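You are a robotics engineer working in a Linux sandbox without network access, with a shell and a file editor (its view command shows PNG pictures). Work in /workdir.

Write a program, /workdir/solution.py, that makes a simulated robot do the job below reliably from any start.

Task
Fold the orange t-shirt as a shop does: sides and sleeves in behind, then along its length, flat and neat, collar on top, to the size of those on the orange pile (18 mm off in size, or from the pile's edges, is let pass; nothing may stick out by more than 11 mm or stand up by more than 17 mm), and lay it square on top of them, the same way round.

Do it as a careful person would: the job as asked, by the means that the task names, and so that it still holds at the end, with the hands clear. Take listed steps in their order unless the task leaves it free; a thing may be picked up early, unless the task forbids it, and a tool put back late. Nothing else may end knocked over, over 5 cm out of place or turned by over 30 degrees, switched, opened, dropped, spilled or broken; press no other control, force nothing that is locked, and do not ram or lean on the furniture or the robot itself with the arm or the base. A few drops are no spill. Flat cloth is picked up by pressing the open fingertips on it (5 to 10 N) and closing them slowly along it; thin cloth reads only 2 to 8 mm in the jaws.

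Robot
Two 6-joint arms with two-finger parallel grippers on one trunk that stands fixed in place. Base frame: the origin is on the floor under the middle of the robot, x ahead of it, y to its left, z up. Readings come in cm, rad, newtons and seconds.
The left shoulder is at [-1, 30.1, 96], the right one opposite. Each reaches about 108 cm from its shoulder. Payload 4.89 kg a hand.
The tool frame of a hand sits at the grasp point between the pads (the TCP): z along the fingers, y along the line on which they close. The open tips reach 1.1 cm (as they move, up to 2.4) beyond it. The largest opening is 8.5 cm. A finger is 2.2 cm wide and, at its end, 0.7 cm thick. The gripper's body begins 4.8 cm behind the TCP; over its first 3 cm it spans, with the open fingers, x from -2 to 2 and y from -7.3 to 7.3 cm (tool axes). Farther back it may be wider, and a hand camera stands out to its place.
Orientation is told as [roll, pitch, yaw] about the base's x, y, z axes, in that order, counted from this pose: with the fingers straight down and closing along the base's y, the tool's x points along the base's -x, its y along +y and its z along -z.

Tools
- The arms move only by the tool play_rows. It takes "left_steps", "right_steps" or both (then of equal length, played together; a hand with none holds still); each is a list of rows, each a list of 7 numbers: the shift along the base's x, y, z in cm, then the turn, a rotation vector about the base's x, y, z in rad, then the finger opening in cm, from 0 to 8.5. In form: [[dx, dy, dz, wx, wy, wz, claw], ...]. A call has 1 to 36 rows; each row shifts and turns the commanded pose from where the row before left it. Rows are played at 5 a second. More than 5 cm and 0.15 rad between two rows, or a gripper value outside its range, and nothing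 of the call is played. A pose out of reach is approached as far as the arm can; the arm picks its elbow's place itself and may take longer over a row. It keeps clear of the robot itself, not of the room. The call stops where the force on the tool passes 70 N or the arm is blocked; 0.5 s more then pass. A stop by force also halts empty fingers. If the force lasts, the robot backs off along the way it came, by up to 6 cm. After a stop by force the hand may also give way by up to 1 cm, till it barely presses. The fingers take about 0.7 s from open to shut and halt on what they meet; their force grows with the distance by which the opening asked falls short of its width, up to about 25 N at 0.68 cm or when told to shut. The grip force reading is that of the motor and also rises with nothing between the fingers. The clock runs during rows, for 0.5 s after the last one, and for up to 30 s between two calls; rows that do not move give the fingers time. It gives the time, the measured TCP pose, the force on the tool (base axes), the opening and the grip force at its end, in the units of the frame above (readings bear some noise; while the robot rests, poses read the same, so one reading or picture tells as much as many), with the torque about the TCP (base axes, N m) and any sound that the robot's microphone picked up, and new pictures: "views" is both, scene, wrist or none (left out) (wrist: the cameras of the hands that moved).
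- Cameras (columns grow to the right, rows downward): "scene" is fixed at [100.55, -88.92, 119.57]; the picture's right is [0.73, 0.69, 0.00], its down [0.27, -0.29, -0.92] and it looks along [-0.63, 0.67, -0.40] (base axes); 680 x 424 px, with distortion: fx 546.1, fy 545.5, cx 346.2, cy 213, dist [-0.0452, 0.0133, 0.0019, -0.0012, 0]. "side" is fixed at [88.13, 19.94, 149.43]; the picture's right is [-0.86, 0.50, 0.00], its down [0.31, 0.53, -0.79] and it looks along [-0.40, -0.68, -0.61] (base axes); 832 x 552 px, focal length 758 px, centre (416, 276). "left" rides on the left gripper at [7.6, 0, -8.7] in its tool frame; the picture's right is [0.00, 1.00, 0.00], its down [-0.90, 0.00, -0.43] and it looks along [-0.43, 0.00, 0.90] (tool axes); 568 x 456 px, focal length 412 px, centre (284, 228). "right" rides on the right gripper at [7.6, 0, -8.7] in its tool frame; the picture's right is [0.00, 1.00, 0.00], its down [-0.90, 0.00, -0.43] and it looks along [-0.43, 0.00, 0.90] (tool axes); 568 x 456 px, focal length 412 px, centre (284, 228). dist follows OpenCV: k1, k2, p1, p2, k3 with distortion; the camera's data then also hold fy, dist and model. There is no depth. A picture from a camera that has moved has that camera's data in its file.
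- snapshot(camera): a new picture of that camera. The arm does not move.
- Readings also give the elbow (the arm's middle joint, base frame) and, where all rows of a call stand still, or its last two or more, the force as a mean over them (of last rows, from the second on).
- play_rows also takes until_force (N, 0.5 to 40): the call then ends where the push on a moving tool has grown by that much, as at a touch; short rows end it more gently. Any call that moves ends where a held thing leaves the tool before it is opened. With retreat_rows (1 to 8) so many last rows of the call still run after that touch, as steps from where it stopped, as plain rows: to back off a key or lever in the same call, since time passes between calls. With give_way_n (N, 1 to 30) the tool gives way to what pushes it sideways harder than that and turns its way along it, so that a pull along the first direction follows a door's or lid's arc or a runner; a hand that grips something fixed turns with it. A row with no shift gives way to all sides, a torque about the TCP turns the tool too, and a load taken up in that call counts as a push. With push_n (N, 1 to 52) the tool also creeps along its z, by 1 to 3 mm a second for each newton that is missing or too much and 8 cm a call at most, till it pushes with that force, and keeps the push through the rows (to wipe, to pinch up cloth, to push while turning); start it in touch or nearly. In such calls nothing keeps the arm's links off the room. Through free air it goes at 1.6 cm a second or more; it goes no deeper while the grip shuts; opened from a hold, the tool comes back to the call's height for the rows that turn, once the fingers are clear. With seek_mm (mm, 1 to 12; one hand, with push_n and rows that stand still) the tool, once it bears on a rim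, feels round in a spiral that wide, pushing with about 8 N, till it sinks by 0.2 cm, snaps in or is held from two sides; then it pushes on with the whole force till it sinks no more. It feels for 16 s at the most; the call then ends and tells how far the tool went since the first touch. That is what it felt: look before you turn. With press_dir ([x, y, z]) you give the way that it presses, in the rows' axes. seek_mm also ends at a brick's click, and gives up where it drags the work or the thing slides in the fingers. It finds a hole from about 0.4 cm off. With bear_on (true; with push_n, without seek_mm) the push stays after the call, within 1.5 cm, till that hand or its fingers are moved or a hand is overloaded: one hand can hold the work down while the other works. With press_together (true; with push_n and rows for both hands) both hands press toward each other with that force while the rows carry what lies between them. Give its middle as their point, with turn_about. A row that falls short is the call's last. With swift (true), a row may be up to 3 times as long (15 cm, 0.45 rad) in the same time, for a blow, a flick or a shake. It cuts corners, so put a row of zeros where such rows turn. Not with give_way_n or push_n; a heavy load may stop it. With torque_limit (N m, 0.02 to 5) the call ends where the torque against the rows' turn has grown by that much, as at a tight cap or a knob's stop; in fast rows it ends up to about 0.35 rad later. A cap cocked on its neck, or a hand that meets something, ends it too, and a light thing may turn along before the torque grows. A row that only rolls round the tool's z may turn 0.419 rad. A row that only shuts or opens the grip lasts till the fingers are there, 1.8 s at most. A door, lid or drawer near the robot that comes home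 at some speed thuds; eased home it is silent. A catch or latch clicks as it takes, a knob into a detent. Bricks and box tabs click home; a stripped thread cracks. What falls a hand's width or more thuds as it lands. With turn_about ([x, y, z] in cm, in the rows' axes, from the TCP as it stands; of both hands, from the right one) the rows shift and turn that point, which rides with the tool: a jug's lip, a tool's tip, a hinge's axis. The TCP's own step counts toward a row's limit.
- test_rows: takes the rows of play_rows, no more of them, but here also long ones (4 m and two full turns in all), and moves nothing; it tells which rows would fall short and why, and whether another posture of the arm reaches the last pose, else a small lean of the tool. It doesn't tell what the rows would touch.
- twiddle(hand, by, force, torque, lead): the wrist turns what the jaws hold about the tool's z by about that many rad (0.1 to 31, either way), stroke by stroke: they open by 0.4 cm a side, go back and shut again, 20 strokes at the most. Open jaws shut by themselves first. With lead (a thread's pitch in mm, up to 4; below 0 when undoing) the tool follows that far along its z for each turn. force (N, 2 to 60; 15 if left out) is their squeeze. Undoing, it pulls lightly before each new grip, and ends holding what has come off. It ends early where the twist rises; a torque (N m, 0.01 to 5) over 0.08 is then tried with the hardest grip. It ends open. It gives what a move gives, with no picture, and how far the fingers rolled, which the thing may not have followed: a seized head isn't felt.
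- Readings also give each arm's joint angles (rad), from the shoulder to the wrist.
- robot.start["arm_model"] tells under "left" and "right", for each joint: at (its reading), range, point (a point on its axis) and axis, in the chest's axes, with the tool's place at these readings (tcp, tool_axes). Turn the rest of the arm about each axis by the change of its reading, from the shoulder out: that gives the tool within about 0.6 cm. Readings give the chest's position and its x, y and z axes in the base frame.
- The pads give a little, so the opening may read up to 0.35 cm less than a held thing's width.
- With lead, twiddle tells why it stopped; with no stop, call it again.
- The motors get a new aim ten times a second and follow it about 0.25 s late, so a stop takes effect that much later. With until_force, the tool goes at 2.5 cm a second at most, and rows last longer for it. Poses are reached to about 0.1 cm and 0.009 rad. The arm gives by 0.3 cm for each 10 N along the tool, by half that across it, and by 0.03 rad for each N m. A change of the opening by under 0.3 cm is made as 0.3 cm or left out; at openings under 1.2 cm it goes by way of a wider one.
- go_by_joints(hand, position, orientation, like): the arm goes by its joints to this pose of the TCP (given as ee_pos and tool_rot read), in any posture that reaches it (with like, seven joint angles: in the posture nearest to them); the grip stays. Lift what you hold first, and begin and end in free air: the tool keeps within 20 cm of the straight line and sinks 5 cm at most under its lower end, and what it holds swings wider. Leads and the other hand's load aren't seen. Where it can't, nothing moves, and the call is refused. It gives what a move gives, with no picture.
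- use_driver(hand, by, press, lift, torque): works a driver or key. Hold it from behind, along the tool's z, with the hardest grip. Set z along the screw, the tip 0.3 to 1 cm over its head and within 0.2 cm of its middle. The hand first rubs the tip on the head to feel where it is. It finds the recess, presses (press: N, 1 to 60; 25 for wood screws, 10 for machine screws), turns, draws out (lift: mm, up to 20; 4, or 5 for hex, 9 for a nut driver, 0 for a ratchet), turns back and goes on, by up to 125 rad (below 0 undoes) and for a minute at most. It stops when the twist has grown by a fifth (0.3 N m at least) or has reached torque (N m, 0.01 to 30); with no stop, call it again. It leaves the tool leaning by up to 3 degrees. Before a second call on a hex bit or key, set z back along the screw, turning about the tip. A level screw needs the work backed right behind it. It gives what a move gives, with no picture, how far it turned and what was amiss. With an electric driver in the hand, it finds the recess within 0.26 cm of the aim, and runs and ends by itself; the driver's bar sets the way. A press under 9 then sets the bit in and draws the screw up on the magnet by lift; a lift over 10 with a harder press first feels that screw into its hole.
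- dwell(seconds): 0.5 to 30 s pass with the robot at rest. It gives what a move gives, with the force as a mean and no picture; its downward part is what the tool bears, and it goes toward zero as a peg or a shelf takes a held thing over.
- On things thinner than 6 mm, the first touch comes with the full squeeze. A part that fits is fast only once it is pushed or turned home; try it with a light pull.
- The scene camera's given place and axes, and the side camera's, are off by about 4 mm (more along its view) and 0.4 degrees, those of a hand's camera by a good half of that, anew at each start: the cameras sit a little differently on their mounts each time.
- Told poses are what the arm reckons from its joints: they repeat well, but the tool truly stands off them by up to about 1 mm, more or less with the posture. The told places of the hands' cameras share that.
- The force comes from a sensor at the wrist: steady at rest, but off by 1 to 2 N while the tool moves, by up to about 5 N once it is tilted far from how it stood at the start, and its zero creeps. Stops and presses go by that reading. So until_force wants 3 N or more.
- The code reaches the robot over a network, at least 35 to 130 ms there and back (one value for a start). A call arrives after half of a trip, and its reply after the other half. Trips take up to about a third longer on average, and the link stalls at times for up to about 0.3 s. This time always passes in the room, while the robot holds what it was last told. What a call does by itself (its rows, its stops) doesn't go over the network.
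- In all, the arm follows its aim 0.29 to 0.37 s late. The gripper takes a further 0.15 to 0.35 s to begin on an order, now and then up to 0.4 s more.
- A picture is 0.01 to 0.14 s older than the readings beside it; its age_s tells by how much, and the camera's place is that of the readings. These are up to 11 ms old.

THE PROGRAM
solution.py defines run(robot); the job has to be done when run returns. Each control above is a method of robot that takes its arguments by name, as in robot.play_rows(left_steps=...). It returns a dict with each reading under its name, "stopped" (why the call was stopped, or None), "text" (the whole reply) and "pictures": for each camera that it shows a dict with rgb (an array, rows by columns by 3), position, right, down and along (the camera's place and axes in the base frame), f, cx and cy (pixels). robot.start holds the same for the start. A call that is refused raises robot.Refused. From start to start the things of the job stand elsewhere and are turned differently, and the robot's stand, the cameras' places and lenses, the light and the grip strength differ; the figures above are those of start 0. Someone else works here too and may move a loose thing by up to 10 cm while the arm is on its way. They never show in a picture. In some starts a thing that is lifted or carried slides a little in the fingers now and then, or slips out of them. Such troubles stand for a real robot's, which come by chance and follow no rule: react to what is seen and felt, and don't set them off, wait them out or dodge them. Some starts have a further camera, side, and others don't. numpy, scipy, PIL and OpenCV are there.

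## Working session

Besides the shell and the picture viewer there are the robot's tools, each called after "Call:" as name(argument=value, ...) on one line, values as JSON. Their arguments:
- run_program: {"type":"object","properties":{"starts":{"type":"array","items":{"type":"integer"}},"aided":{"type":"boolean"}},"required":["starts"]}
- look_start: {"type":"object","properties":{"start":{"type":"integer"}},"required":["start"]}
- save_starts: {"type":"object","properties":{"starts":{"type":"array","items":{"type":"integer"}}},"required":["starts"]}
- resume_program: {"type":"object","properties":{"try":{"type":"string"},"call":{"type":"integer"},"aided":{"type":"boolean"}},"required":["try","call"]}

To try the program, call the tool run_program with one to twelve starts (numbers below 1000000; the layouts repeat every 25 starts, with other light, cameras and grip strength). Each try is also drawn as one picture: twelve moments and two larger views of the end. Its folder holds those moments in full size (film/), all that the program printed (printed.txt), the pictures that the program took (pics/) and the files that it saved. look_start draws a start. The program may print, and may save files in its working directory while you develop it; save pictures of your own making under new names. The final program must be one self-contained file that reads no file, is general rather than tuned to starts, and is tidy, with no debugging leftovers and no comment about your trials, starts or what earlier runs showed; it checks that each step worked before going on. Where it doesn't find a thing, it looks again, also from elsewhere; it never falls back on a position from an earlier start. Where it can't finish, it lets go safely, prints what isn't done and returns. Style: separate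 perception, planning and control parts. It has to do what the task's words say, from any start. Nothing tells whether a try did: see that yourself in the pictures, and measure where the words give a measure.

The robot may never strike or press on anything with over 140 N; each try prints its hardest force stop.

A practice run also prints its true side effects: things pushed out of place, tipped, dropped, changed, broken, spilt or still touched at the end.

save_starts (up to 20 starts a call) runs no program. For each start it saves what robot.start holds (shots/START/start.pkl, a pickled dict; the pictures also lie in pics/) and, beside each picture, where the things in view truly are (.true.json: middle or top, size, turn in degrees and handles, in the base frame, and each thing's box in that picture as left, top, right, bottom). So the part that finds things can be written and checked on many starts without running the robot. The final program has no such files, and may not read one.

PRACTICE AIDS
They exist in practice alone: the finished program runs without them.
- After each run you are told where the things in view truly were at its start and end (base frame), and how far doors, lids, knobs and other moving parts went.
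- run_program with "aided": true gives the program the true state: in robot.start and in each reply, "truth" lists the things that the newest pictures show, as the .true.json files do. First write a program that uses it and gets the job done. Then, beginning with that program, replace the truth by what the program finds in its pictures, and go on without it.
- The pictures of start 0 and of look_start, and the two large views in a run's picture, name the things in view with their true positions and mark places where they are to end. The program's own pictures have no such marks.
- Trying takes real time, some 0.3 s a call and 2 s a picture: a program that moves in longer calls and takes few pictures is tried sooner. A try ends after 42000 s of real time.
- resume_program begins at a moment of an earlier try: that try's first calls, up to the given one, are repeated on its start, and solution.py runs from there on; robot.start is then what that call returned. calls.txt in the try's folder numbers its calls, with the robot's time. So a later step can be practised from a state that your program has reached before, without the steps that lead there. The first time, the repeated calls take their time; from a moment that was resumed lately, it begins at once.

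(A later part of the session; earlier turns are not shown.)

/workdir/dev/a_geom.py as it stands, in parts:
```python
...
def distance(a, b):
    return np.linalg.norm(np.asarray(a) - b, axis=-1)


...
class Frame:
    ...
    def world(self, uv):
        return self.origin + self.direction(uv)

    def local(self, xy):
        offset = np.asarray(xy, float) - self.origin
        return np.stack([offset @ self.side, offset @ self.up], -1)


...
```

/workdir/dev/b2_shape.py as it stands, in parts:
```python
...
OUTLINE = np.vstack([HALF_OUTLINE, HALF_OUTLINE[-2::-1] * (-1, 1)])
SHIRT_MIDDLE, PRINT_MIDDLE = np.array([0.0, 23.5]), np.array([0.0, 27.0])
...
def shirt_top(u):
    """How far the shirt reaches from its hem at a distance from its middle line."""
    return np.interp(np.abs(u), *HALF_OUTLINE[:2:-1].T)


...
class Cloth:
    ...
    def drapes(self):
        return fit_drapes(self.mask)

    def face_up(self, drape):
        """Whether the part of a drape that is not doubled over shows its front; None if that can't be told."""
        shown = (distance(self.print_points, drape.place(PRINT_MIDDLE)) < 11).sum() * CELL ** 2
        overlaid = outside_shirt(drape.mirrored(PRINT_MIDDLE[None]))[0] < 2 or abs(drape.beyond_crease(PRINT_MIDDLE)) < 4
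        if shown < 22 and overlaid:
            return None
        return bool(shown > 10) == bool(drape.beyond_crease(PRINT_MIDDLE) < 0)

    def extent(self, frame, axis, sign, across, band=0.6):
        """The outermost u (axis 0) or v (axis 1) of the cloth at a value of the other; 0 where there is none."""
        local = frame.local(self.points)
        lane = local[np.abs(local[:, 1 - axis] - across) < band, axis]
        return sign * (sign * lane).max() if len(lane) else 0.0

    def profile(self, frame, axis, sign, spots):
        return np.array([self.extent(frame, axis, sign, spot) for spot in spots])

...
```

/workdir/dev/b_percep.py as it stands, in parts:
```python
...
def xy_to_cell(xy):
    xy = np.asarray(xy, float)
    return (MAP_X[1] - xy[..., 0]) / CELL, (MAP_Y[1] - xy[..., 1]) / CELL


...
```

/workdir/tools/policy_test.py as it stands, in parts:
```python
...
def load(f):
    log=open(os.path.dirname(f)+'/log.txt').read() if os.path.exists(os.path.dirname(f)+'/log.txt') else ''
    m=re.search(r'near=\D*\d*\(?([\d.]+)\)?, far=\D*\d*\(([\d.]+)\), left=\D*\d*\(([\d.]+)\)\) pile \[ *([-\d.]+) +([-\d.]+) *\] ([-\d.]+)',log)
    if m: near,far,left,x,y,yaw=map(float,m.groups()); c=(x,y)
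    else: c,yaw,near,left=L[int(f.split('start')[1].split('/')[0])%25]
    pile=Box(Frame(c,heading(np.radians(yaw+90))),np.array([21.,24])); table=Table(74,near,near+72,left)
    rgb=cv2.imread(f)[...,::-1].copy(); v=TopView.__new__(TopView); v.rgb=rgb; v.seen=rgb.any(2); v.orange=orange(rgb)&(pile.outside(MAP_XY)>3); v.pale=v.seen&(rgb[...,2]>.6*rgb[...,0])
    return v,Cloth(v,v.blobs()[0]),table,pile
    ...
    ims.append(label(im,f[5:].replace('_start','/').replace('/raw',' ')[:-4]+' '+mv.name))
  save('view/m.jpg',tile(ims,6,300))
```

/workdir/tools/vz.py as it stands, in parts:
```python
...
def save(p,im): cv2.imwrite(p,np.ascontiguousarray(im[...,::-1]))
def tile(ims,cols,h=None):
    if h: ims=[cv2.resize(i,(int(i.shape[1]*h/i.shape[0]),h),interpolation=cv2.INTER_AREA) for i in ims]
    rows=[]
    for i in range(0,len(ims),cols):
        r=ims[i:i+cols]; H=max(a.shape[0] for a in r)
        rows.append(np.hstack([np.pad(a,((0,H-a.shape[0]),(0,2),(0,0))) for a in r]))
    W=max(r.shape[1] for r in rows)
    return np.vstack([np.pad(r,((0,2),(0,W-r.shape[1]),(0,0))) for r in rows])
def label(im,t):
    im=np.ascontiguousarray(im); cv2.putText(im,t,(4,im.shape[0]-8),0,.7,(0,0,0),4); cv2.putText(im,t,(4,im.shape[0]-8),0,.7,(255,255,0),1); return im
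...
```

```bash
cd /workdir && cat runs/011_start26/log.txt | cut -c1-260 | head -190; cat shots/1/*.true.json 2>/dev/null | head -50; ls shots/1 shots/1/pics
```

```text
#1 [1s] t=2.4 n=8   L[42.7,34.2,131.3] [-0.0,0.29,0.0] F[1.4,-0.7,-0.6] o8.53 g0.0 R[42.7,-20.6,131.3] [-0.0,0.29,-0.0] F[0.9,-0.5,0.5] o8.53 g0.0
#2 snap left
#3 snap right
#4 [3s] t=4.0 n=4   L[41.9,34.2,131.4] [0.0,-0.06,0.0] F[0.9,-0.1,0.1] o8.53 g0.1 R[41.8,-20.5,131.4] [-0.0,-0.06,0.0] F[-0.2,-0.6,0.0] o8.53 g0.1
#5 snap left
#6 snap right
#7 [5s] t=6.5 n=7   R[58.4,-35.0,116.3] [0.0,0.33,0.0] F[0.2,0.3,0.8] o8.53 g0.1
#8 snap right
  truth 1 survey {'own_corners': [[53.9, 9.4, 74.2], [61.6, 8.5, 74.1], [59.4, -3.6, 74.1], [58.1, 15.2, 74.3]], 'neck': [68.2, -1.8, 74.2], 'top_z': 86.8, 'lies_open': 0.17}
  LOOK 1 survey flat 0.411 creased 0.491 area 294 face_up None 
table Table(z=74.0, near=np.float64(25.75), far=np.float64(96.75), left=np.float64(64.5)) pile [ 58.71982574 -34.51293182] -111.80140686035156 [20.84430122 23.44403648]
variant two 2
#9 [9s] t=9.4 n=5   R[44.0,-28.6,118.4] [-0.0,0.0,-0.0] F[0.4,0.1,-0.2] o8.53 g0.0
MOVE string end [48.2 52.5] drag [0. 1.] cost 0.0
#10 [17s] t=13.2 n=15   L[54.3,14.8,76.6] [0.0,-0.01,-0.86] F[-0.6,0.1,6.4] o4.68 g0.8
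#11 [33s] t=14.5 n=3 {'push_n': 6.0}  L[54.3,14.8,76.6] [0.01,-0.01,-0.86] F[-0.5,0.0,5.5] o4.68 g0.8
#12 [79s] t=18.1 n=4   L[54.3,14.8,76.8] [0.0,-0.01,-0.87] F[0.9,0.0,5.3] o0.6 g16.7
#13 [134s] t=23.1 n=18   L[48.2,-4.5,132.2] [-0.0,0.01,-1.57] F[1.0,0.1,-1.1] o0.52 g26.6
#14 [198s] t=28.4 n=23   L[48.3,52.6,77.8] [0.0,-0.0,-1.57] F[0.5,-1.1,0.6] o0.52 g26.5
#15 [211s] t=31.4 n=9   L[48.3,54.4,86.8] [0.0,0.0,-1.57] F[0.5,-0.5,-0.2] o3.2 g0.0
#16 [213s] t=35.1 n=15   L[46.2,40.5,124.2] [-0.0,0.42,-0.0] F[1.7,0.4,-0.7] o8.53 g0.0 R[43.0,10.5,123.6] [-0.0,0.38,0.0] F[0.7,-0.5,0.5] o8.53 g0.0
#17 snap left
#18 snap right
#19 [215s] t=36.7 n=3   L[45.7,40.5,124.3] [0.0,0.17,0.0] F[1.3,0.2,-0.2] o8.53 g0.1 R[45.8,10.5,124.4] [0.0,0.17,-0.0] F[0.2,-0.5,0.2] o8.53 g0.0
#20 snap left
#21 snap right
  truth 2 string {'own_corners': [[53.8, 36.8, 74.2], [37.4, 19.2, 74.1], [40.2, 14.0, 74.1], [50.1, 47.4, 74.5]], 'neck': [56.6, 28.7, 74.6], 'top_z': 78.9, 'lies_open': 0.31}
  LOOK 2 string flat 0.546 creased 0.651 area 542 face_up True 
MOVE ends end [35.8  7.5] drag [-1.  0.] cost -0.5
#22 [223s] t=41.5 n=15   L[48.0,52.1,76.4] [-0.0,0.0,-1.38] F[0.0,0.4,1.0] o4.63 g0.0 R[41.1,14.2,76.6] [0.0,-0.01,0.96] F[0.0,-1.2,7.1] o4.68 g1.2
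#23 [235s] t=42.8 n=3 {'push_n': 6.0}  L[48.0,52.1,76.2] [-0.0,0.0,-1.38] F[-0.1,0.1,0.2] o4.63 g0.0 R[41.1,14.3,76.5] [0.0,-0.01,0.96] F[0.0,-1.5,7.3] o4.68 g1.8
#24 [248s] t=44.2 n=3 {'push_n': 6.0}  L[48.0,52.1,76.1] [-0.0,0.0,-1.38] F[-1.3,-0.1,5.3] o4.63 g0.4 R[41.1,14.3,76.6] [0.0,-0.01,0.95] F[0.4,-1.1,5.8] o4.63 g0.5
#25 [338s] t=51.3 n=4   L[48.0,52.1,76.4] [0.0,0.0,-1.38] F[0.3,-0.1,5.5] o0.65 g8.0 R[41.1,14.3,76.8] [0.0,-0.01,0.96] F[-0.1,0.5,4.7] o0.39 g26.5
#26 [404s] t=56.8 n=19   L[76.7,26.6,116.2] [0.0,0.0,-1.56] F[-0.1,-1.1,-0.2] o0.65 g8.6 R[76.8,-11.6,116.1] [0.0,0.01,1.57] F[-0.2,0.6,-0.2] o0.39 g27.3
#27 [440s] t=59.5 n=18 {'until_force': 3.5} stopped in row 11 (left hand): the force on the tool changed by as much as was asked; the commanded pose now lies on the row's line, as far along as the tool got L[76.7,30.5,116.2] [0.0,0.0,-1.57] F[0.5,-2.9,0.0] o0.
#28 [498s] t=64.6 n=17   L[35.8,29.7,77.7] [0.0,0.0,-1.57] F[-0.2,-1.4,0.1] o0.65 g8.3 R[35.7,-14.8,77.9] [-0.0,0.0,1.57] F[0.3,0.3,0.4] o0.39 g27.0
#29 [522s] t=67.7 n=9   L[33.9,29.7,86.7] [0.0,0.0,-1.57] F[0.2,-0.7,-0.8] o3.25 g0.1 R[33.7,-14.8,86.9] [-0.0,0.0,1.57] F[-1.2,-0.8,-0.2] o3.2 g0.0
#30 [524s] t=71.5 n=15   L[52.7,22.5,124.2] [-0.0,0.43,0.0] F[1.5,-0.6,-0.6] o8.53 g0.1 R[52.8,-7.5,124.1] [0.0,0.42,-0.0] F[1.2,-0.2,0.6] o8.48 g0.1
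#31 snap left
#32 snap right
#33 [526s] t=73.0 n=3   L[52.2,22.5,124.4] [-0.0,0.18,0.01] F[0.6,-0.1,-0.1] o8.53 g0.1 R[52.2,-7.5,124.5] [0.0,0.18,0.0] F[0.3,0.2,0.0] o8.48 g0.1
#34 snap left
#35 snap right
  truth 3 ends {'own_corners': [[54.7, 13.1, 74.2], [40.5, -15.6, 74.4], [35.1, -15.3, 74.5], [38.7, 24.5, 74.4]], 'neck': [50.4, 8.0, 74.9], 'top_z': 77.8, 'lies_open': 0.38}
  LOOK 3 ends flat 0.562 creased 0.759 area 668 face_up None 
#36 [528s] t=75.8 n=7   R[44.0,-28.5,118.4] [-0.0,-0.0,-0.0] F[0.0,-0.4,0.1] o8.48 g0.1
MOVE string end [48.2 52.5] drag [0. 1.] cost 0.0
#37 [534s] t=80.0 n=17   L[35.1,-14.7,76.5] [0.0,-0.0,0.98] F[-0.1,-0.5,0.7] o4.63 g0.0
#38 [546s] t=81.3 n=3 {'push_n': 6.0}  L[35.1,-14.7,76.2] [0.0,-0.0,0.98] F[-0.1,-0.4,6.5] o4.68 g1.5
#39 [606s] t=88.0 n=4   L[35.1,-14.8,76.5] [0.0,-0.0,0.98] F[-0.3,0.4,4.5] o0.36 g8.6
#40 [647s] t=92.4 n=18   L[48.2,-4.5,132.1] [-0.01,-0.0,1.56] F[-0.7,0.0,0.1] o0.36 g8.4
#41 [697s] t=97.7 n=23   L[48.3,52.5,77.8] [-0.0,0.01,1.57] F[0.5,-0.6,0.1] o0.36 g8.4
#42 [723s] t=101.1 n=9   L[48.2,54.3,86.8] [0.0,0.0,1.57] F[0.5,-0.9,-0.6] o3.17 g0.0
#43 [725s] t=104.8 n=15   L[46.2,40.5,124.2] [0.0,0.43,0.0] F[1.1,-0.3,-1.1] o8.53 g0.0 R[43.1,10.4,123.7] [-0.0,0.38,0.0] F[1.6,-0.2,0.1] o8.48 g0.1
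#44 snap left
#45 snap right
#46 [727s] t=106.3 n=3   L[45.7,40.5,124.4] [0.0,0.17,0.0] F[0.7,-0.2,-0.1] o8.53 g0.0 R[45.8,10.5,124.4] [0.0,0.17,0.0] F[0.6,-0.3,-0.3] o8.48 g0.0
#47 snap left
#48 snap right
  truth 4 string {'own_corners': [[45.5, 3.9, 74.2], [47.2, 21.0, 75.0], [47.8, 57.1, 76.4], [47.2, 10.4, 74.1]], 'neck': [61.6, 33.6, 74.3], 'top_z': 77.9, 'lies_open': 0.47}
  LOOK 4 string flat 0.662 creased 0.834 area 831 face_up None 
MOVE ends end [35.8  7.5] drag [-1.  0.] cost -0.5
#49 [735s] t=111.6 n=18   L[47.2,56.3,76.4] [0.0,0.0,-1.46] F[0.0,-0.7,1.0] o4.63 g0.0 R[46.2,5.4,76.4] [0.0,-0.0,1.75] F[0.5,-0.6,0.8] o4.6 g0.2
#50 [748s] t=112.9 n=3 {'push_n': 6.0}  L[47.2,56.3,76.3] [0.0,0.0,-1.46] F[-0.7,-0.6,4.0] o4.63 g0.1 R[46.2,5.3,76.3] [0.0,-0.01,1.75] F[-1.2,-1.7,6.9] o4.63 g1.2
#51 [783s] t=116.1 n=4   L[47.3,56.3,76.5] [-0.0,0.0,-1.46] F[0.1,-0.4,3.0] o0.39 g26.8 R[46.1,5.4,76.6] [-0.0,-0.01,1.75] F[-0.1,-0.5,7.2] o0.39 g26.2
#52 [828s] t=120.7 n=18   L[76.6,32.8,116.2] [0.0,0.0,-1.56] F[-0.6,-0.5,-0.8] o0.39 g26.2 R[76.8,-17.8,116.1] [0.0,0.0,1.57] F[-0.4,0.6,-0.1] o0.39 g26.8
#53 [845s] t=122.6 n=6 {'until_force': 3.5}  L[76.6,35.4,116.2] [0.0,0.0,-1.56] F[0.3,-1.6,-0.4] o0.39 g26.5 R[76.7,-20.5,116.1] [0.0,0.0,1.57] F[0.2,1.3,-0.3] o0.39 g26.6
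#54 [883s] t=126.8 n=17   L[35.7,35.5,77.7] [-0.0,0.0,-1.57] F[0.5,-0.6,0.4] o0.39 g26.3 R[35.8,-20.5,77.7] [-0.0,0.01,1.57] F[0.5,0.8,-0.2] o0.39 g26.8
#55 [902s] t=129.9 n=9   L[33.8,35.5,86.8] [0.0,0.0,-1.57] F[-1.0,-1.0,0.1] o3.2 g0.2 R[33.8,-20.6,86.7] [-0.0,0.01,1.57] F[0.4,-0.8,0.0] o3.2 g0.0
#56 [904s] t=133.6 n=15   L[52.8,22.5,124.1] [-0.0,0.42,-0.01] F[1.8,-1.1,-1.1] o8.53 g0.0 R[52.8,-7.5,124.2] [0.01,0.42,0.0] F[0.5,-0.5,0.6] o8.53 g0.0
#57 snap left
#58 snap right
#59 [906s] t=135.1 n=3   L[52.2,22.6,124.4] [0.0,0.17,0.0] F[0.7,0.3,-0.1] o8.53 g0.1 R[52.1,-7.6,124.5] [0.0,0.18,0.0] F[0.8,-0.8,0.5] o8.53 g0.2
#60 snap left
#61 snap right
  truth 5 ends {'own_corners': [[35.2, -21.4, 74.3], [52.4, 2.7, 74.2], [33.5, 34.7, 75.2], [67.3, -3.8, 74.6]], 'neck': [57.8, 22.2, 74.2], 'top_z': 76.0, 'lies_open': 0.68}
  LOOK 5 ends flat 0.774 creased 0.94 area 1225 face_up None 
MOVE cuffs end [35.8 13.5] drag [-1.  0.] cost -0.5
#62 [914s] t=141.4 n=23   L[34.2,33.8,76.4] [0.0,0.0,-1.05] F[0.6,0.4,1.1] o4.63 g0.0 R[65.6,-3.6,76.4] [-0.0,0.0,2.49] F[-0.1,0.4,4.3] o4.63 g0.6
#63 [924s] t=142.7 n=3 {'push_n': 6.0}  L[34.1,33.8,76.2] [0.0,-0.0,-1.05] F[0.2,-0.4,1.9] o4.63 g0.2 R[65.6,-3.6,76.3] [-0.0,0.0,2.49] F[0.1,0.1,5.5] o4.68 g1.3
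#64 [934s] t=144.1 n=3 {'push_n': 6.0}  L[34.1,33.8,76.2] [0.01,-0.0,-1.05] F[-0.3,-0.1,5.5] o4.68 g0.2 R[65.6,-3.6,76.3] [-0.0,0.0,2.49] F[-0.4,0.0,6.9] o4.68 g1.4
#65 [1000s] t=151.0 n=4   L[34.2,33.8,76.6] [0.0,0.0,-1.05] F[0.7,-1.0,2.1] o0.39 g26.8 R[65.6,-3.6,76.6] [-0.0,-0.0,2.49] F[-2.2,-0.5,12.8] o0.44 g8.6
#66 [1041s] t=155.4 n=18   L[72.7,37.6,112.1] [0.0,-0.0,-1.57] F[-0.6,-0.6,-0.1] o0.39 g27.3 R[72.7,-10.8,112.2] [0.0,0.0,1.57] F[0.2,0.4,0.2] o0.39 g8.0
#67 [1054s] t=156.7 n=3 {'until_force': 3.5}  L[72.7,38.7,112.1] [0.0,-0.0,-1.57] F[-0.9,-0.5,-0.7] o0.39 g26.7 R[72.7,-11.7,112.1] [0.0,0.0,1.57] F[0.8,0.5,0.4] o0.39 g8.0
#68 [1090s] t=160.5 n=15   L[35.8,38.7,77.8] [0.0,0.0,-1.57] F[0.2,-1.2,0.3] o0.39 g26.5 R[35.8,-11.8,77.8] [0.0,0.0,1.57] F[1.0,-0.1,0.3] o0.39 g8.7
#69 [1108s] t=163.8 n=9   L[33.8,38.7,86.8] [0.0,0.0,-1.57] F[0.5,-0.8,0.0] o3.2 g0.0 R[33.9,-11.8,86.9] [-0.0,0.0,1.57] F[-0.6,-0.3,0.3] o3.2 g0.1
#70 [1110s] t=167.5 n=15   L[50.8,28.5,124.2] [-0.0,0.43,-0.0] F[1.7,0.1,-0.4] o8.53 g0.0 R[50.8,-1.5,124.2] [0.0,0.43,0.0] F[0.6,0.3,0.4] o8.53 g0.1
#71 snap left
#72 snap right
#73 [1111s] t=169.0 n=3   L[50.2,28.5,124.4] [0.0,0.17,0.0] F[-0.3,-0.3,-0.4] o8.53 g0.0 R[50.1,-1.6,124.4] [0.0,0.18,-0.0] F[0.9,0.8,0.4] o8.53 g0.2
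#74 snap left
#75 snap right
  truth 6 cuffs {'own_corners': [[67.6, -2.7, 74.2], [68.6, 29.5, 74.2], [34.7, 40.0, 75.5], [36.1, -13.1, 75.2]], 'neck': [44.9, 14.1, 74.6], 'top_z': 77.0, 'lies_open': 0.73}
  LOOK 6 cuffs flat 0.776 creased 0.953 area 1312 face_up None 
MOVE hem end [78.2  1.5] drag [ 0.94 -0.34] cost 2.3
#76 [1120s] t=174.1 n=17   L[68.4,29.1,76.6] [-0.0,-0.01,-1.54] F[0.5,-0.9,0.7] o3.33 g0.1 R[68.5,-0.2,76.7] [0.0,-0.01,1.6] F[-0.6,-0.3,4.2] o3.33 g0.9
#77 [1128s] t=175.4 n=3 {'push_n': 6.0}  L[68.4,29.1,76.5] [-0.0,-0.01,-1.54] F[-0.2,-0.7,5.1] o3.35 g0.4 R[68.5,-0.2,76.7] [0.0,-0.01,1.6] F[-0.5,-0.3,4.9] o3.33 g0.6
#78 [1141s] t=177.0 n=4   L[66.8,29.1,76.6] [0.0,-0.0,-1.54] F[1.7,-1.3,4.7] o0.31 g26.8 R[67.0,-0.2,76.8] [-0.0,-0.01,1.6] F[0.9,0.4,3.6] o0.31 g26.3
#79 [1174s] t=181.3 n=18   L[36.6,31.9,124.5] [0.0,-0.0,-1.92] F[-0.2,-0.3,-0.2] o0.31 g26.8 R[26.8,4.9,124.5] [0.0,0.01,1.22] F[-0.3,-0.4,-0.2] o0.31 g27.0
#80 [1183s] t=182.7 n=3 {'until_force': 3.5}  L[37.0,33.1,124.6] [0.0,-0.0,-1.92] F[-0.5,-2.5,-0.3] o0.31 g27.4 R[26.4,3.6,124.6] [0.0,0.0,1.22] F[0.7,0.9,-0.3] o0.31 g26.9
#81 [1216s] t=187.4 n=20   L[83.6,16.3,77.6] [-0.0,0.0,-1.92] F[-1.1,-1.7,0.0] o0.31 g25.9 R[72.8,-13.3,77.7] [-0.0,0.0,1.22] F[-0.5,1.7,-0.3] o0.31 g26.7
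#82 [1227s] t=190.3 n=9   L[85.4,15.6,86.7] [-0.0,0.0,-1.92] F[-0.2,-0.5,0.5] o3.25 g0.1 R[74.6,-14.0,86.8] [-0.0,0.0,1.22] F[0.4,-0.1,-0.4] o3.25 g0.1
#83 [1229s] t=194.6 n=17   L[54.4,24.5,124.2] [0.0,0.42,-0.01] F[1.3,-0.4,-1.3] o8.53 g0.2 R[53.4,-5.5,124.0] [0.0,0.41,-0.0] F[1.7,-0.5,0.6] o8.53 g0.1
#84 snap left
#85 snap right
#86 [1231s] t=196.1 n=3   L[53.9,24.5,124.3] [0.0,0.18,0.0] F[0.3,0.1,-0.5] o8.53 g0.1 R[53.9,-5.6,124.3] [0.0,0.17,0.0] F[0.9,0.0,0.0] o8.53 g0.1
#87 snap left
#88 snap right
  truth 7 hem {'own_corners': [[72.6, -15.9, 74.9], [85.5, 15.6, 74.2], [53.1, 27.4, 75.0], [42.4, -7.3, 74.1]], 'neck': [36.0, 15.4, 74.2], 'top_z': 76.9, 'lies_open': 0.91}
  LOOK 7 hem flat 0.915 creased 0.934 area 1661 face_up True FLAT
MOVE crease end [70.8 22.5] drag [0.82 0.57] cost 0.9
#89 [1238s] t=202.8 n=25   L[35.6,4.1,76.6] [-0.0,0.0,-0.35] F[0.2,-1.1,0.8] o3.59 g0.0 R[75.0,-10.0,76.7] [-0.01,-0.0,2.8] F[0.0,-0.5,1.1] o3.59 g0.1
#90 [1245s] t=204.2 n=3 {'push_n': 6.0}  L[35.6,4.1,76.5] [-0.0,0.0,-0.35] F[-0.1,0.0,3.5] o3.59 g0.1 R[75.0,-9.9,76.6] [-0.0,-0.0,2.8] F[-0.8,-0.5,4.7] o3.64 g0.2
#91 [1306s] t=211.1 n=4   L[35.6,4.0,76.6] [-0.0,-0.0,-0.34] F[0.0,0.1,4.0] o0.57 g3.4 R[74.9,-10.0,76.7] [-0.0,0.0,2.8] F[0.0,-1.2,4.4] o0.65 g2.6
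#92 [1370s] t=215.3 n=17   L[26.0,16.3,115.4] [-0.0,0.01,-0.96] F[0.6,-1.1,-0.3] o0.36 g26.7 R[49.6,-17.4,115.3] [-0.0,-0.0,2.18] F[0.7,0.4,-0.4] o0.39 g26.4
#93 [1436s] t=219.2 n=16   L[58.8,39.6,77.8] [0.0,-0.01,-0.96] F[-0.5,-1.1,-0.2] o0.36 g26.3 R[82.7,5.4,77.7] [0.0,-0.0,2.18] F[0.1,-0.5,-0.1] o0.39 g26.9
#94 [1457s] t=222.4 n=9   L[60.3,40.7,86.8] [0.01,-0.01,-0.96] F[0.2,-0.5,0.2] o3.17 g0.1 R[84.2,6.3,83.8] [-0.01,-0.0,2.18] F[1.1,0.6,-0.7] o3.2 g0.1 right hand out of reach, approached as far as the arm can: row 9 (row 9: joint 3 at its end (1 is at the shou
#95 [1460s] t=227.2 n=20   L[53.6,26.9,124.1] [-0.0,0.43,-0.0] F[1.8,-0.8,-1.3] o8.53 g0.0 R[52.5,-3.2,124.0] [0.0,0.42,0.0] F[1.5,0.0,0.4] o8.48 g0.1
#96 snap left
#97 snap right
#98 [1461s] t=228.8 n=3   L[52.9,26.8,124.4] [-0.0,0.17,-0.0] F[1.6,-0.3,-0.4] o8.53 g0.1 R[52.9,-3.1,124.4] [0.0,0.17,-0.0] F[0.6,-0.2,0.9] o8.48 g0.0
#99 snap left
#100 snap right
  truth 8 crease {'own_corners': [[78.2, 2.0, 75.1], [62.8, -10.6, 75.1], [33.8, 14.2, 75.4], [50.3, 26.6, 75.7]], 'neck': [49.6, 37.5, 74.2], 'top_z': 76.5, 'lies_open': 0.76}
  LOOK 8 crease flat 0.796 creased 0.932 area 1368 face_up None 
  LOCATE [75.9 -1.4] 125.6 match 0.911
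    side 1 [16.3, 16.6, 16.8, 16.8, 16.9, 17.0, 17.1, 22.0, 24.3, 25.9, 20.3]
    side -1 [-10.8, -10.7, -10.3, -10.4, -10.4, -10.4, -10.4, -10.3, -10.5, -10.8, -10.9]
    end 1 [46.6, 47.9, 46.9, 47.0, 47.8, 48.0, 46.8]
    end -1 [-0.6, -0.1, -0.0, -0.0, 0.1, 0.2, 0.2]
FOLD {'left': (array([35.6, 15.2]), array([56.2, 29.9])), 'right': (array([63. , -8.1]), array([69.3, -3.5]))}
#101 [1468s] t=234.4 n=21   L[33.9,13.9,76.6] [-0.0,-0.0,-0.95] F[0.2,-0.2,0.9] o4.08 g0.3 R[61.6,-9.1,76.6] [0.0,-0.0,2.18] F[0.2,-0.6,0.7] o3.33 g0.1
#102 [1478s] t=235.9 n=3 {'push_n': 6.0}  L[33.9,14.0,76.5] [0.0,-0.0,-0.95] F[-0.3,-0.5,3.2] o4.08 g0.7 R[61.7,-9.0,76.5] [-0.01,0.0,2.19] F[-0.3,-1.1,6.3] o3.35 g0.7
#103 [1491s] t=237.4 n=4   L[35.5,15.2,76.6] [0.0,0.0,-0.95] F[-1.2,-1.5,4.4] o0.31 g27.0 R[63.0,-8.0,76.6] [-0.01,0.0,2.19] F[-0.6,-0.8,4.5] o0.23 g26.6
#104 [1517s] t=240.5 n=12   L[56.2,29.8,77.8] [-0.0,-0.01,-0.95] F[0.0,-1.0,1.0] o0.31 g27.1 R[69.2,-3.5,77.7] [0.0,-0.0,2.19] F[0.7,-0.1,0.7] o0.23 g26.7
#105 [1534s] t=243.7 n=9   L[57.7,31.0,86.9] [-0.0,-0.01,-0.95] F[0.0,-0.1,-0.2] o3.2 g0.1 R[70.8,-2.4,86.7] [0.0,-0.0,2.18] F[-0.1,-0.9,-0.1] o3.25 g0.1
#106 [1537s] t=248.2 n=19   L[60.3,32.6,124.2] [0.0,0.43,0.0] F[1.3,-0.1,-1.0] o8.53 g0.1 R[52.9,2.7,122.9] [0.0,0.3,0.0] F[0.8,-0.2,0.6] o8.48 g0.0
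#107 snap left
#108 snap right
#109 [1538s] t=249.8 n=3   L[59.6,32.7,124.3] [0.0,0.17,0.0] F[1.1,-0.3,-0.6] o8.53 g0.0 R[56.5,2.7,123.8] [0.0,0.12,0.0] F[0.9,-0.1,0.4] o8.48 g0.0
#110 snap left
#111 snap right
  truth 9 fold {'own_corners': [[78.2, 1.9, 75.2], [71.4, -4.1, 75.1], [57.7, 30.8, 75.4], [50.3, 26.2, 75.2]], 'neck': [49.1, 37.1, 74.2], 'top_z': 76.5, 'lies_open': 0.56}
  LOOK 9 fold flat 0.651 creased 0.874 area 993 face_up None 
  LOCATE [75.8 -1.5] 125.4 match 0.951
    side 1 [10.6, 10.7, 10.7, 10.6, 10.6, 10.5, 10.4, 10.3, 10.4, 10.4, 10.3]
    side -1 [-10.8, -10.7, -10.6, -10.5, -10.5, -10.6, -10.5, -10.2, -10.2, -10.5, -10.6]
    end 1 [46.5, 48.1, 46.9, 46.8, 47.7, 48.4, 46.6]
    end -1 [-0.5, -0.1, -0.0, -0.0, 0.0, 0.0, 0.0]
FOLD {'left': (array([81.3,  5.1]), array([55.2, 41.8])), 'right': (array([67.6, -4.1]), array([42. , 31.8]))}
#112 [1545s] t=255.8 n=23   L[82.5,3.6,76.9] [0.0,0.0,-2.53] F[-0.3,-0.8,0.9] o3.87 g0.0 R[68.7,-5.7,76.9] [-0.0,-0.0,0.61] F[0.2,0.0,0.2] o3.95 g0.0
#113 [1553s] t=257.2 n=3 {'push_n': 6.0}  L[82.5,3.6,76.6] [0.0,0.0,-2.52] F[-0.2,-0.1,3.7] o3.87 g0.2 R[68.7,-5.7,76.6] [0.0,-0.0,0.61] F[-1.6,-1.2,6.3] o3.95 g0.3
#114 [1565s] t=258.7 n=4   L[81.4,5.1,76.9] [-0.0,0.01,-2.53] F[-0.4,-1.2,4.0] o0.36 g27.0 R[67.6,-4.2,76.8] [0.0,-0.0,0.61] F[0.5,-1.1,5.8] o0.31 g27.0
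#115 [1602s] t=262.9 n=21   L[57.8,38.1,87.7] [0.0,-0.0,-2.53] F[0.1,-1.6,0.5] o0.36 g26.9 R[45.4,27.0,89.1] [-0.0,0.0,0.62] F[0.1,-0.6,-0.1] o0.31 g26.5 right hand out of reach, approached as far as the arm can: row 17 (row 17: the arm would meet the other ar
#116 [1617s] t=264.4 n=5   L[56.2,40.4,82.0] [0.0,-0.0,-2.52] F[-0.5,-0.8,0.0] o0.36 g27.2 R[44.0,29.1,84.7] [-0.0,0.0,0.62] F[0.1,0.0,-0.2] o0.31 g26.8 right hand out of reach, approached as far as the arm can: row 3 (row 3: the arm would meet the other arm; 
#117 [1628s] t=265.5 n=4   L[55.8,41.1,80.3] [0.0,-0.0,-2.52] F[-0.6,-1.0,0.5] o0.36 g26.8 R[43.4,29.7,83.0] [-0.0,0.0,0.61] F[-0.1,0.3,-0.3] o0.31 g27.0 right hand out of reach, approached as far as the arm can: row 2 (row 2: the arm would meet the other arm;
#118 [1654s] t=268.9 n=9   L[55.7,41.1,89.4] [0.0,-0.0,-2.52] F[-0.3,-0.9,0.0] o4.99 g0.1 R[43.4,29.8,92.2] [-0.0,0.0,0.61] F[0.1,-0.5,-0.2] o5.04 g0.1
shots/1:
pics
start.pkl

shots/1/pics:
000_left.json
000_left.png
000_left.true.json
000_right.json
000_right.png
000_right.true.json
000_scene.json
000_scene.png
000_scene.true.json
000_side.json
000_side.png
000_side.true.json
```

```bash
cd /workdir && grep -H -A12 "MOVE crease" runs/011_*/log.txt | grep -E "MOVE" ; for r in runs/011_*; do echo $r; grep -A5 -m1 "LOCATE" $r/log.txt | cut -c1-150; done; grep -H "FLAT" runs/0*/log.txt | cut -c1-150; ls /tmp/*.py
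```

```text
runs/011_start26/log.txt:MOVE crease end [70.8 22.5] drag [0.82 0.57] cost 0.9
runs/011_start28/log.txt:MOVE crease end [75.8 17.1] drag [0.87 0.5 ] cost 1.5
runs/011_start29/log.txt:MOVE crease end [66.  18.3] drag [0.77 0.64] cost 0.9
runs/011_start33/log.txt:MOVE crease end [68.5 21.5] drag [0.77 0.64] cost 2.0
runs/011_start42/log.txt:MOVE crease end [78.5 18.6] drag [0.91 0.42] cost 3.2
runs/011_start50/log.txt:MOVE crease end [56.  -4.6] drag [-0.94  0.34] cost 6.3
runs/011_start26
  LOCATE [75.9 -1.4] 125.6 match 0.911
    side 1 [16.3, 16.6, 16.8, 16.8, 16.9, 17.0, 17.1, 22.0, 24.3, 25.9, 20.3]
    side -1 [-10.8, -10.7, -10.3, -10.4, -10.4, -10.4, -10.4, -10.3, -10.5, -10.8, -10.9]
    end 1 [46.6, 47.9, 46.9, 47.0, 47.8, 48.0, 46.8]
    end -1 [-0.6, -0.1, -0.0, -0.0, 0.1, 0.2, 0.2]
FOLD {'left': (array([35.6, 15.2]), array([56.2, 29.9])), 'right': (array([63. , -8.1]), array([69.3, -3.5]))}
runs/011_start28
  LOCATE [77.5 -7.2] 121.3 match 0.858
    side 1 [14.0, 14.1, 14.3, 14.4, 14.6, 14.7, 14.7, 19.8, 22.4, 23.7, 17.4]
    side -1 [-12.3, -11.9, -10.4, -9.8, -9.5, -9.4, -10.0, -10.8, -11.6, -12.6, -12.6]
    end 1 [46.4, 45.8, 45.9, 46.8, 47.4, 46.3, 45.3]
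    end -1 [-0.1, -0.2, 0.2, 0.2, 0.0, 0.0, -0.1]
FOLD {'left': (array([40.3, 13.2]), array([58.6, 24.3])), 'right': (array([ 66.4, -12.3]), array([ 69.2, -10.6]))}
runs/011_start29
  LOCATE [71.1 -3.4] 129.6 match 0.856
    side 1 [12.3, 23.2, 22.2, 21.1, 20.1, 19.0, 17.6, 20.6, 23.4, 23.2, 18.1]
    side -1 [-11.1, -10.6, -10.4, -10.4, -10.4, -10.6, -10.6, -10.5, -10.4, -10.5, -10.9]
    end 1 [45.0, 46.4, 46.0, 46.7, 48.3, 47.2, 45.9]
    end -1 [-1.5, -1.1, -0.8, -0.0, 0.6, 1.2, 1.8]
FOLD {'left': (array([34. ,  7.7]), array([51. , 21.8])), 'right': (array([ 51.9, -13.5]), array([68.5,  0.2]))}
runs/011_start33
  LOCATE [75.5 -2.3] 130.0 match 0.904
    side 1 [16.3, 16.4, 16.4, 16.3, 16.2, 16.1, 15.9, 21.1, 23.6, 23.1, 19.4]
    side -1 [-11.2, -11.2, -10.3, -10.5, -10.5, -10.5, -10.4, -10.3, -10.4, -10.7, -10.9]
    end 1 [47.1, 48.2, 47.2, 47.2, 48.3, 48.0, 46.8]
    end -1 [-0.3, -0.4, -0.0, 0.0, 0.1, 0.2, 0.3]
FOLD {'left': (array([36.4, 11.3]), array([52.9, 25.2])), 'right': (array([ 63.2, -10. ]), array([69.2, -4.9]))}
runs/011_start42
  LOCATE [79.7 -5.6] 115.1 match 0.912
    side 1 [15.1, 15.4, 15.7, 16.0, 16.6, 17.0, 17.5, 24.1, 26.4, 24.8, 19.4]
    side -1 [-10.2, -10.1, -10.6, -10.5, -10.4, -10.7, -10.6, -10.3, -10.2, -10.5, -10.7]
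    end 1 [46.1, 47.1, 47.1, 46.5, 46.7, 47.5, 46.6]
    end -1 [-0.1, 0.1, 0.1, 0.0, -0.2, -0.3, -0.5]
FOLD {'left': (array([43.8, 15.5]), array([67.6, 26.7])), 'right': (array([ 67.5, -10.2]), array([72.2, -8. ]))}
runs/011_start50
  LOCATE [71.5 13.3] -107.6 match 0.947
    side 1 [17.1, 17.3, 17.4, 17.4, 17.2, 17.2, 17.1, 22.8, 26.2, 23.5, 17.6]
    side -1 [-9.6, -9.9, -10.2, -10.5, -10.7, -10.6, -10.5, -10.3, -10.4, -10.6, -10.5]
    end 1 [45.6, 46.5, 46.6, 46.2, 46.7, 47.7, 45.9]
    end -1 [0.0, -0.0, 0.0, -0.0, -0.1, 0.1, 0.2]
FOLD {'left': (array([85.3,  7.1]), array([76.5,  9.9])), 'right': (array([ 83.4, -26.7]), array([ 58.6, -18.8]))}
runs/011_start26/log.txt:  LOOK 7 hem flat 0.915 creased 0.934 area 1661 face_up True FLAT
runs/011_start28/log.txt:  LOOK 9 hem flat 0.904 creased 0.924 area 1674 face_up False FLAT
runs/011_start28/log.txt:  LOOK 10 hem flat 0.931 creased 0.952 area 1607 face_up True FLAT
runs/011_start29/log.txt:  LOOK 5 hem flat 0.912 creased 0.932 area 1645 face_up False FLAT
runs/011_start29/log.txt:  LOOK 6 hem flat 0.911 creased 0.937 area 1604 face_up True FLAT
runs/011_start33/log.txt:  LOOK 10 hem flat 0.916 creased 0.937 area 1640 face_up True FLAT
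runs/011_start42/log.txt:  LOOK 8 hem flat 0.901 creased 0.923 area 1676 face_up False FLAT
runs/011_start42/log.txt:  LOOK 9 hem flat 0.916 creased 0.94 area 1625 face_up True FLAT
runs/011_start50/log.txt:  LOOK 5 hem flat 0.912 creased 0.935 area 1628 face_up True FLAT
/tmp/mock10.py
/tmp/neck.py
/tmp/t.py
/tmp/t10.py
/tmp/t9.py
```

```bash
cd /workdir && cat > /tmp/col.py <<'E'
import sys,re,glob,ast; sys.path.insert(0,'/workdir/tools'); sys.path.insert(0,'/workdir')
from policy_test import *
ims=[]
for d in sorted(glob.glob('runs/0*')):
    if not os.path.exists(d+'/log.txt'): continue
    log=open(d+'/log.txt').read()
    for k,name,t in re.findall(r"truth (\d+) (\w+) (\{.*\})",log):
        t=ast.literal_eval(t)
        if t['lies_open']<0.8: continue
        f=f'{d}/raw{int(k):02d}_{name}.png'
        if not os.path.exists(f): continue
        try: v,c,table,pile=load(f)
        except Exception as e: print(f,e); continue
        fr=c.flat_frame
        if fr is None or not c.face_up(c.drapes[0]): continue
        sp=np.arange(-15,15.1,1.0); top=c.profile(fr,1,1,sp)
        sh=np.arange(-4,4.01,.1); err=[np.abs((e:=top-shirt_top(sp-s))-np.median(e)).mean() for s in sh]
        pr=fr.local(c.print_points); pr=pr[distance(pr,PRINT_MIDDLE)<11]
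        print(f,'neck',fr.local(t['neck'][:2]).round(1),'fit',round(sh[np.argmin(err)],1),round(min(err),2),'print',pr.mean(0).round(1),'hem',fr.local(np.array(t['own_corners'])[:2,:2]).round(1).tolist(),[round(c.extent(fr,0,s,3),1) for s in (1,-1)])
        g=np.stack(np.meshgrid(np.arange(30,-30,-.2),np.arange(54,-6,-.2)),-1); r,cc=xy_to_cell(fr.world(g))
        im=cv2.remap(v.rgb,cc.astype(np.float32),r.astype(np.float32),cv2.INTER_LINEAR)
        n=fr.local(t['neck'][:2]); cv2.circle(im,(int((30-n[0])*5),int((54-n[1])*5)),2,(0,0,255),-1)
        cv2.polylines(im,[np.stack([(30-OUTLINE[:,0])*5,(54-OUTLINE[:,1])*5],-1).astype(np.int32)],True,(0,255,0),1)
        ims.append(label(im,f[5:-4].replace('_start','/').replace('/raw',' ')))
save('view/m.jpg',tile(ims,5))
E
python3 /tmp/col.py
```

```text
runs/010_start0/raw04_hem.png neck [-0.1 45.3] fit -1.1 0.33 print [ 0.  25.7] hem [[18.7, 0.4], [-15.1, 0.0]] [np.float64(16.5), np.float64(-15.2)]
runs/010_start0/raw05_side.png neck [-0.1 46.4] fit -1.2 0.28 print [-0.  26.8] hem [[17.0, 1.2], [-15.4, 1.2]] [np.float64(16.5), np.float64(-14.7)]
runs/010_start4/raw05_side.png neck [-0.4 45.2] fit -1.2 0.4 print [-1.3 27.1] hem [[16.3, -0.4], [-14.8, 0.7]] [np.float64(17.8), np.float64(-17.5)]
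runs/011_start26/raw07_hem.png neck [-0.2 46.5] fit -1.0 0.27 print [-0.3 27. ] hem [[17.0, 1.6], [-17.0, -0.1]] [np.float64(16.8), np.float64(-17.4)]
runs/011_start28/raw10_hem.png neck [ 1.  45.1] fit -0.7 0.45 print [-0.1 27.3] hem [[16.9, 0.2], [-15.8, -0.4]] [np.float64(16.6), np.float64(-16.2)]
runs/011_start29/raw06_hem.png neck [-0.1 46.8] fit -1.0 0.25 print [-0.9 28.3] hem [[14.4, -0.0], [-16.3, 5.4]] [np.float64(15.0), np.float64(-16.2)]
runs/011_start33/raw10_hem.png neck [ 0.1 46.2] fit -0.7 0.27 print [ 0.1 27.5] hem [[17.7, -1.5], [-15.1, 1.8]] [np.float64(17.3), np.float64(-16.9)]
runs/011_start42/raw09_hem.png neck [-1.1 47.1] fit -2.3 0.45 print [-1.1 28.7] hem [[18.2, 2.3], [-15.5, 0.5]] [np.float64(17.6), np.float64(-15.7)]
runs/011_start50/raw05_hem.png neck [-2.  46.6] fit -1.8 0.25 print [ 0.8 28. ] hem [[17.6, -0.1], [-16.4, 0.7]] [np.float64(17.5), np.float64(-17.0)]
```

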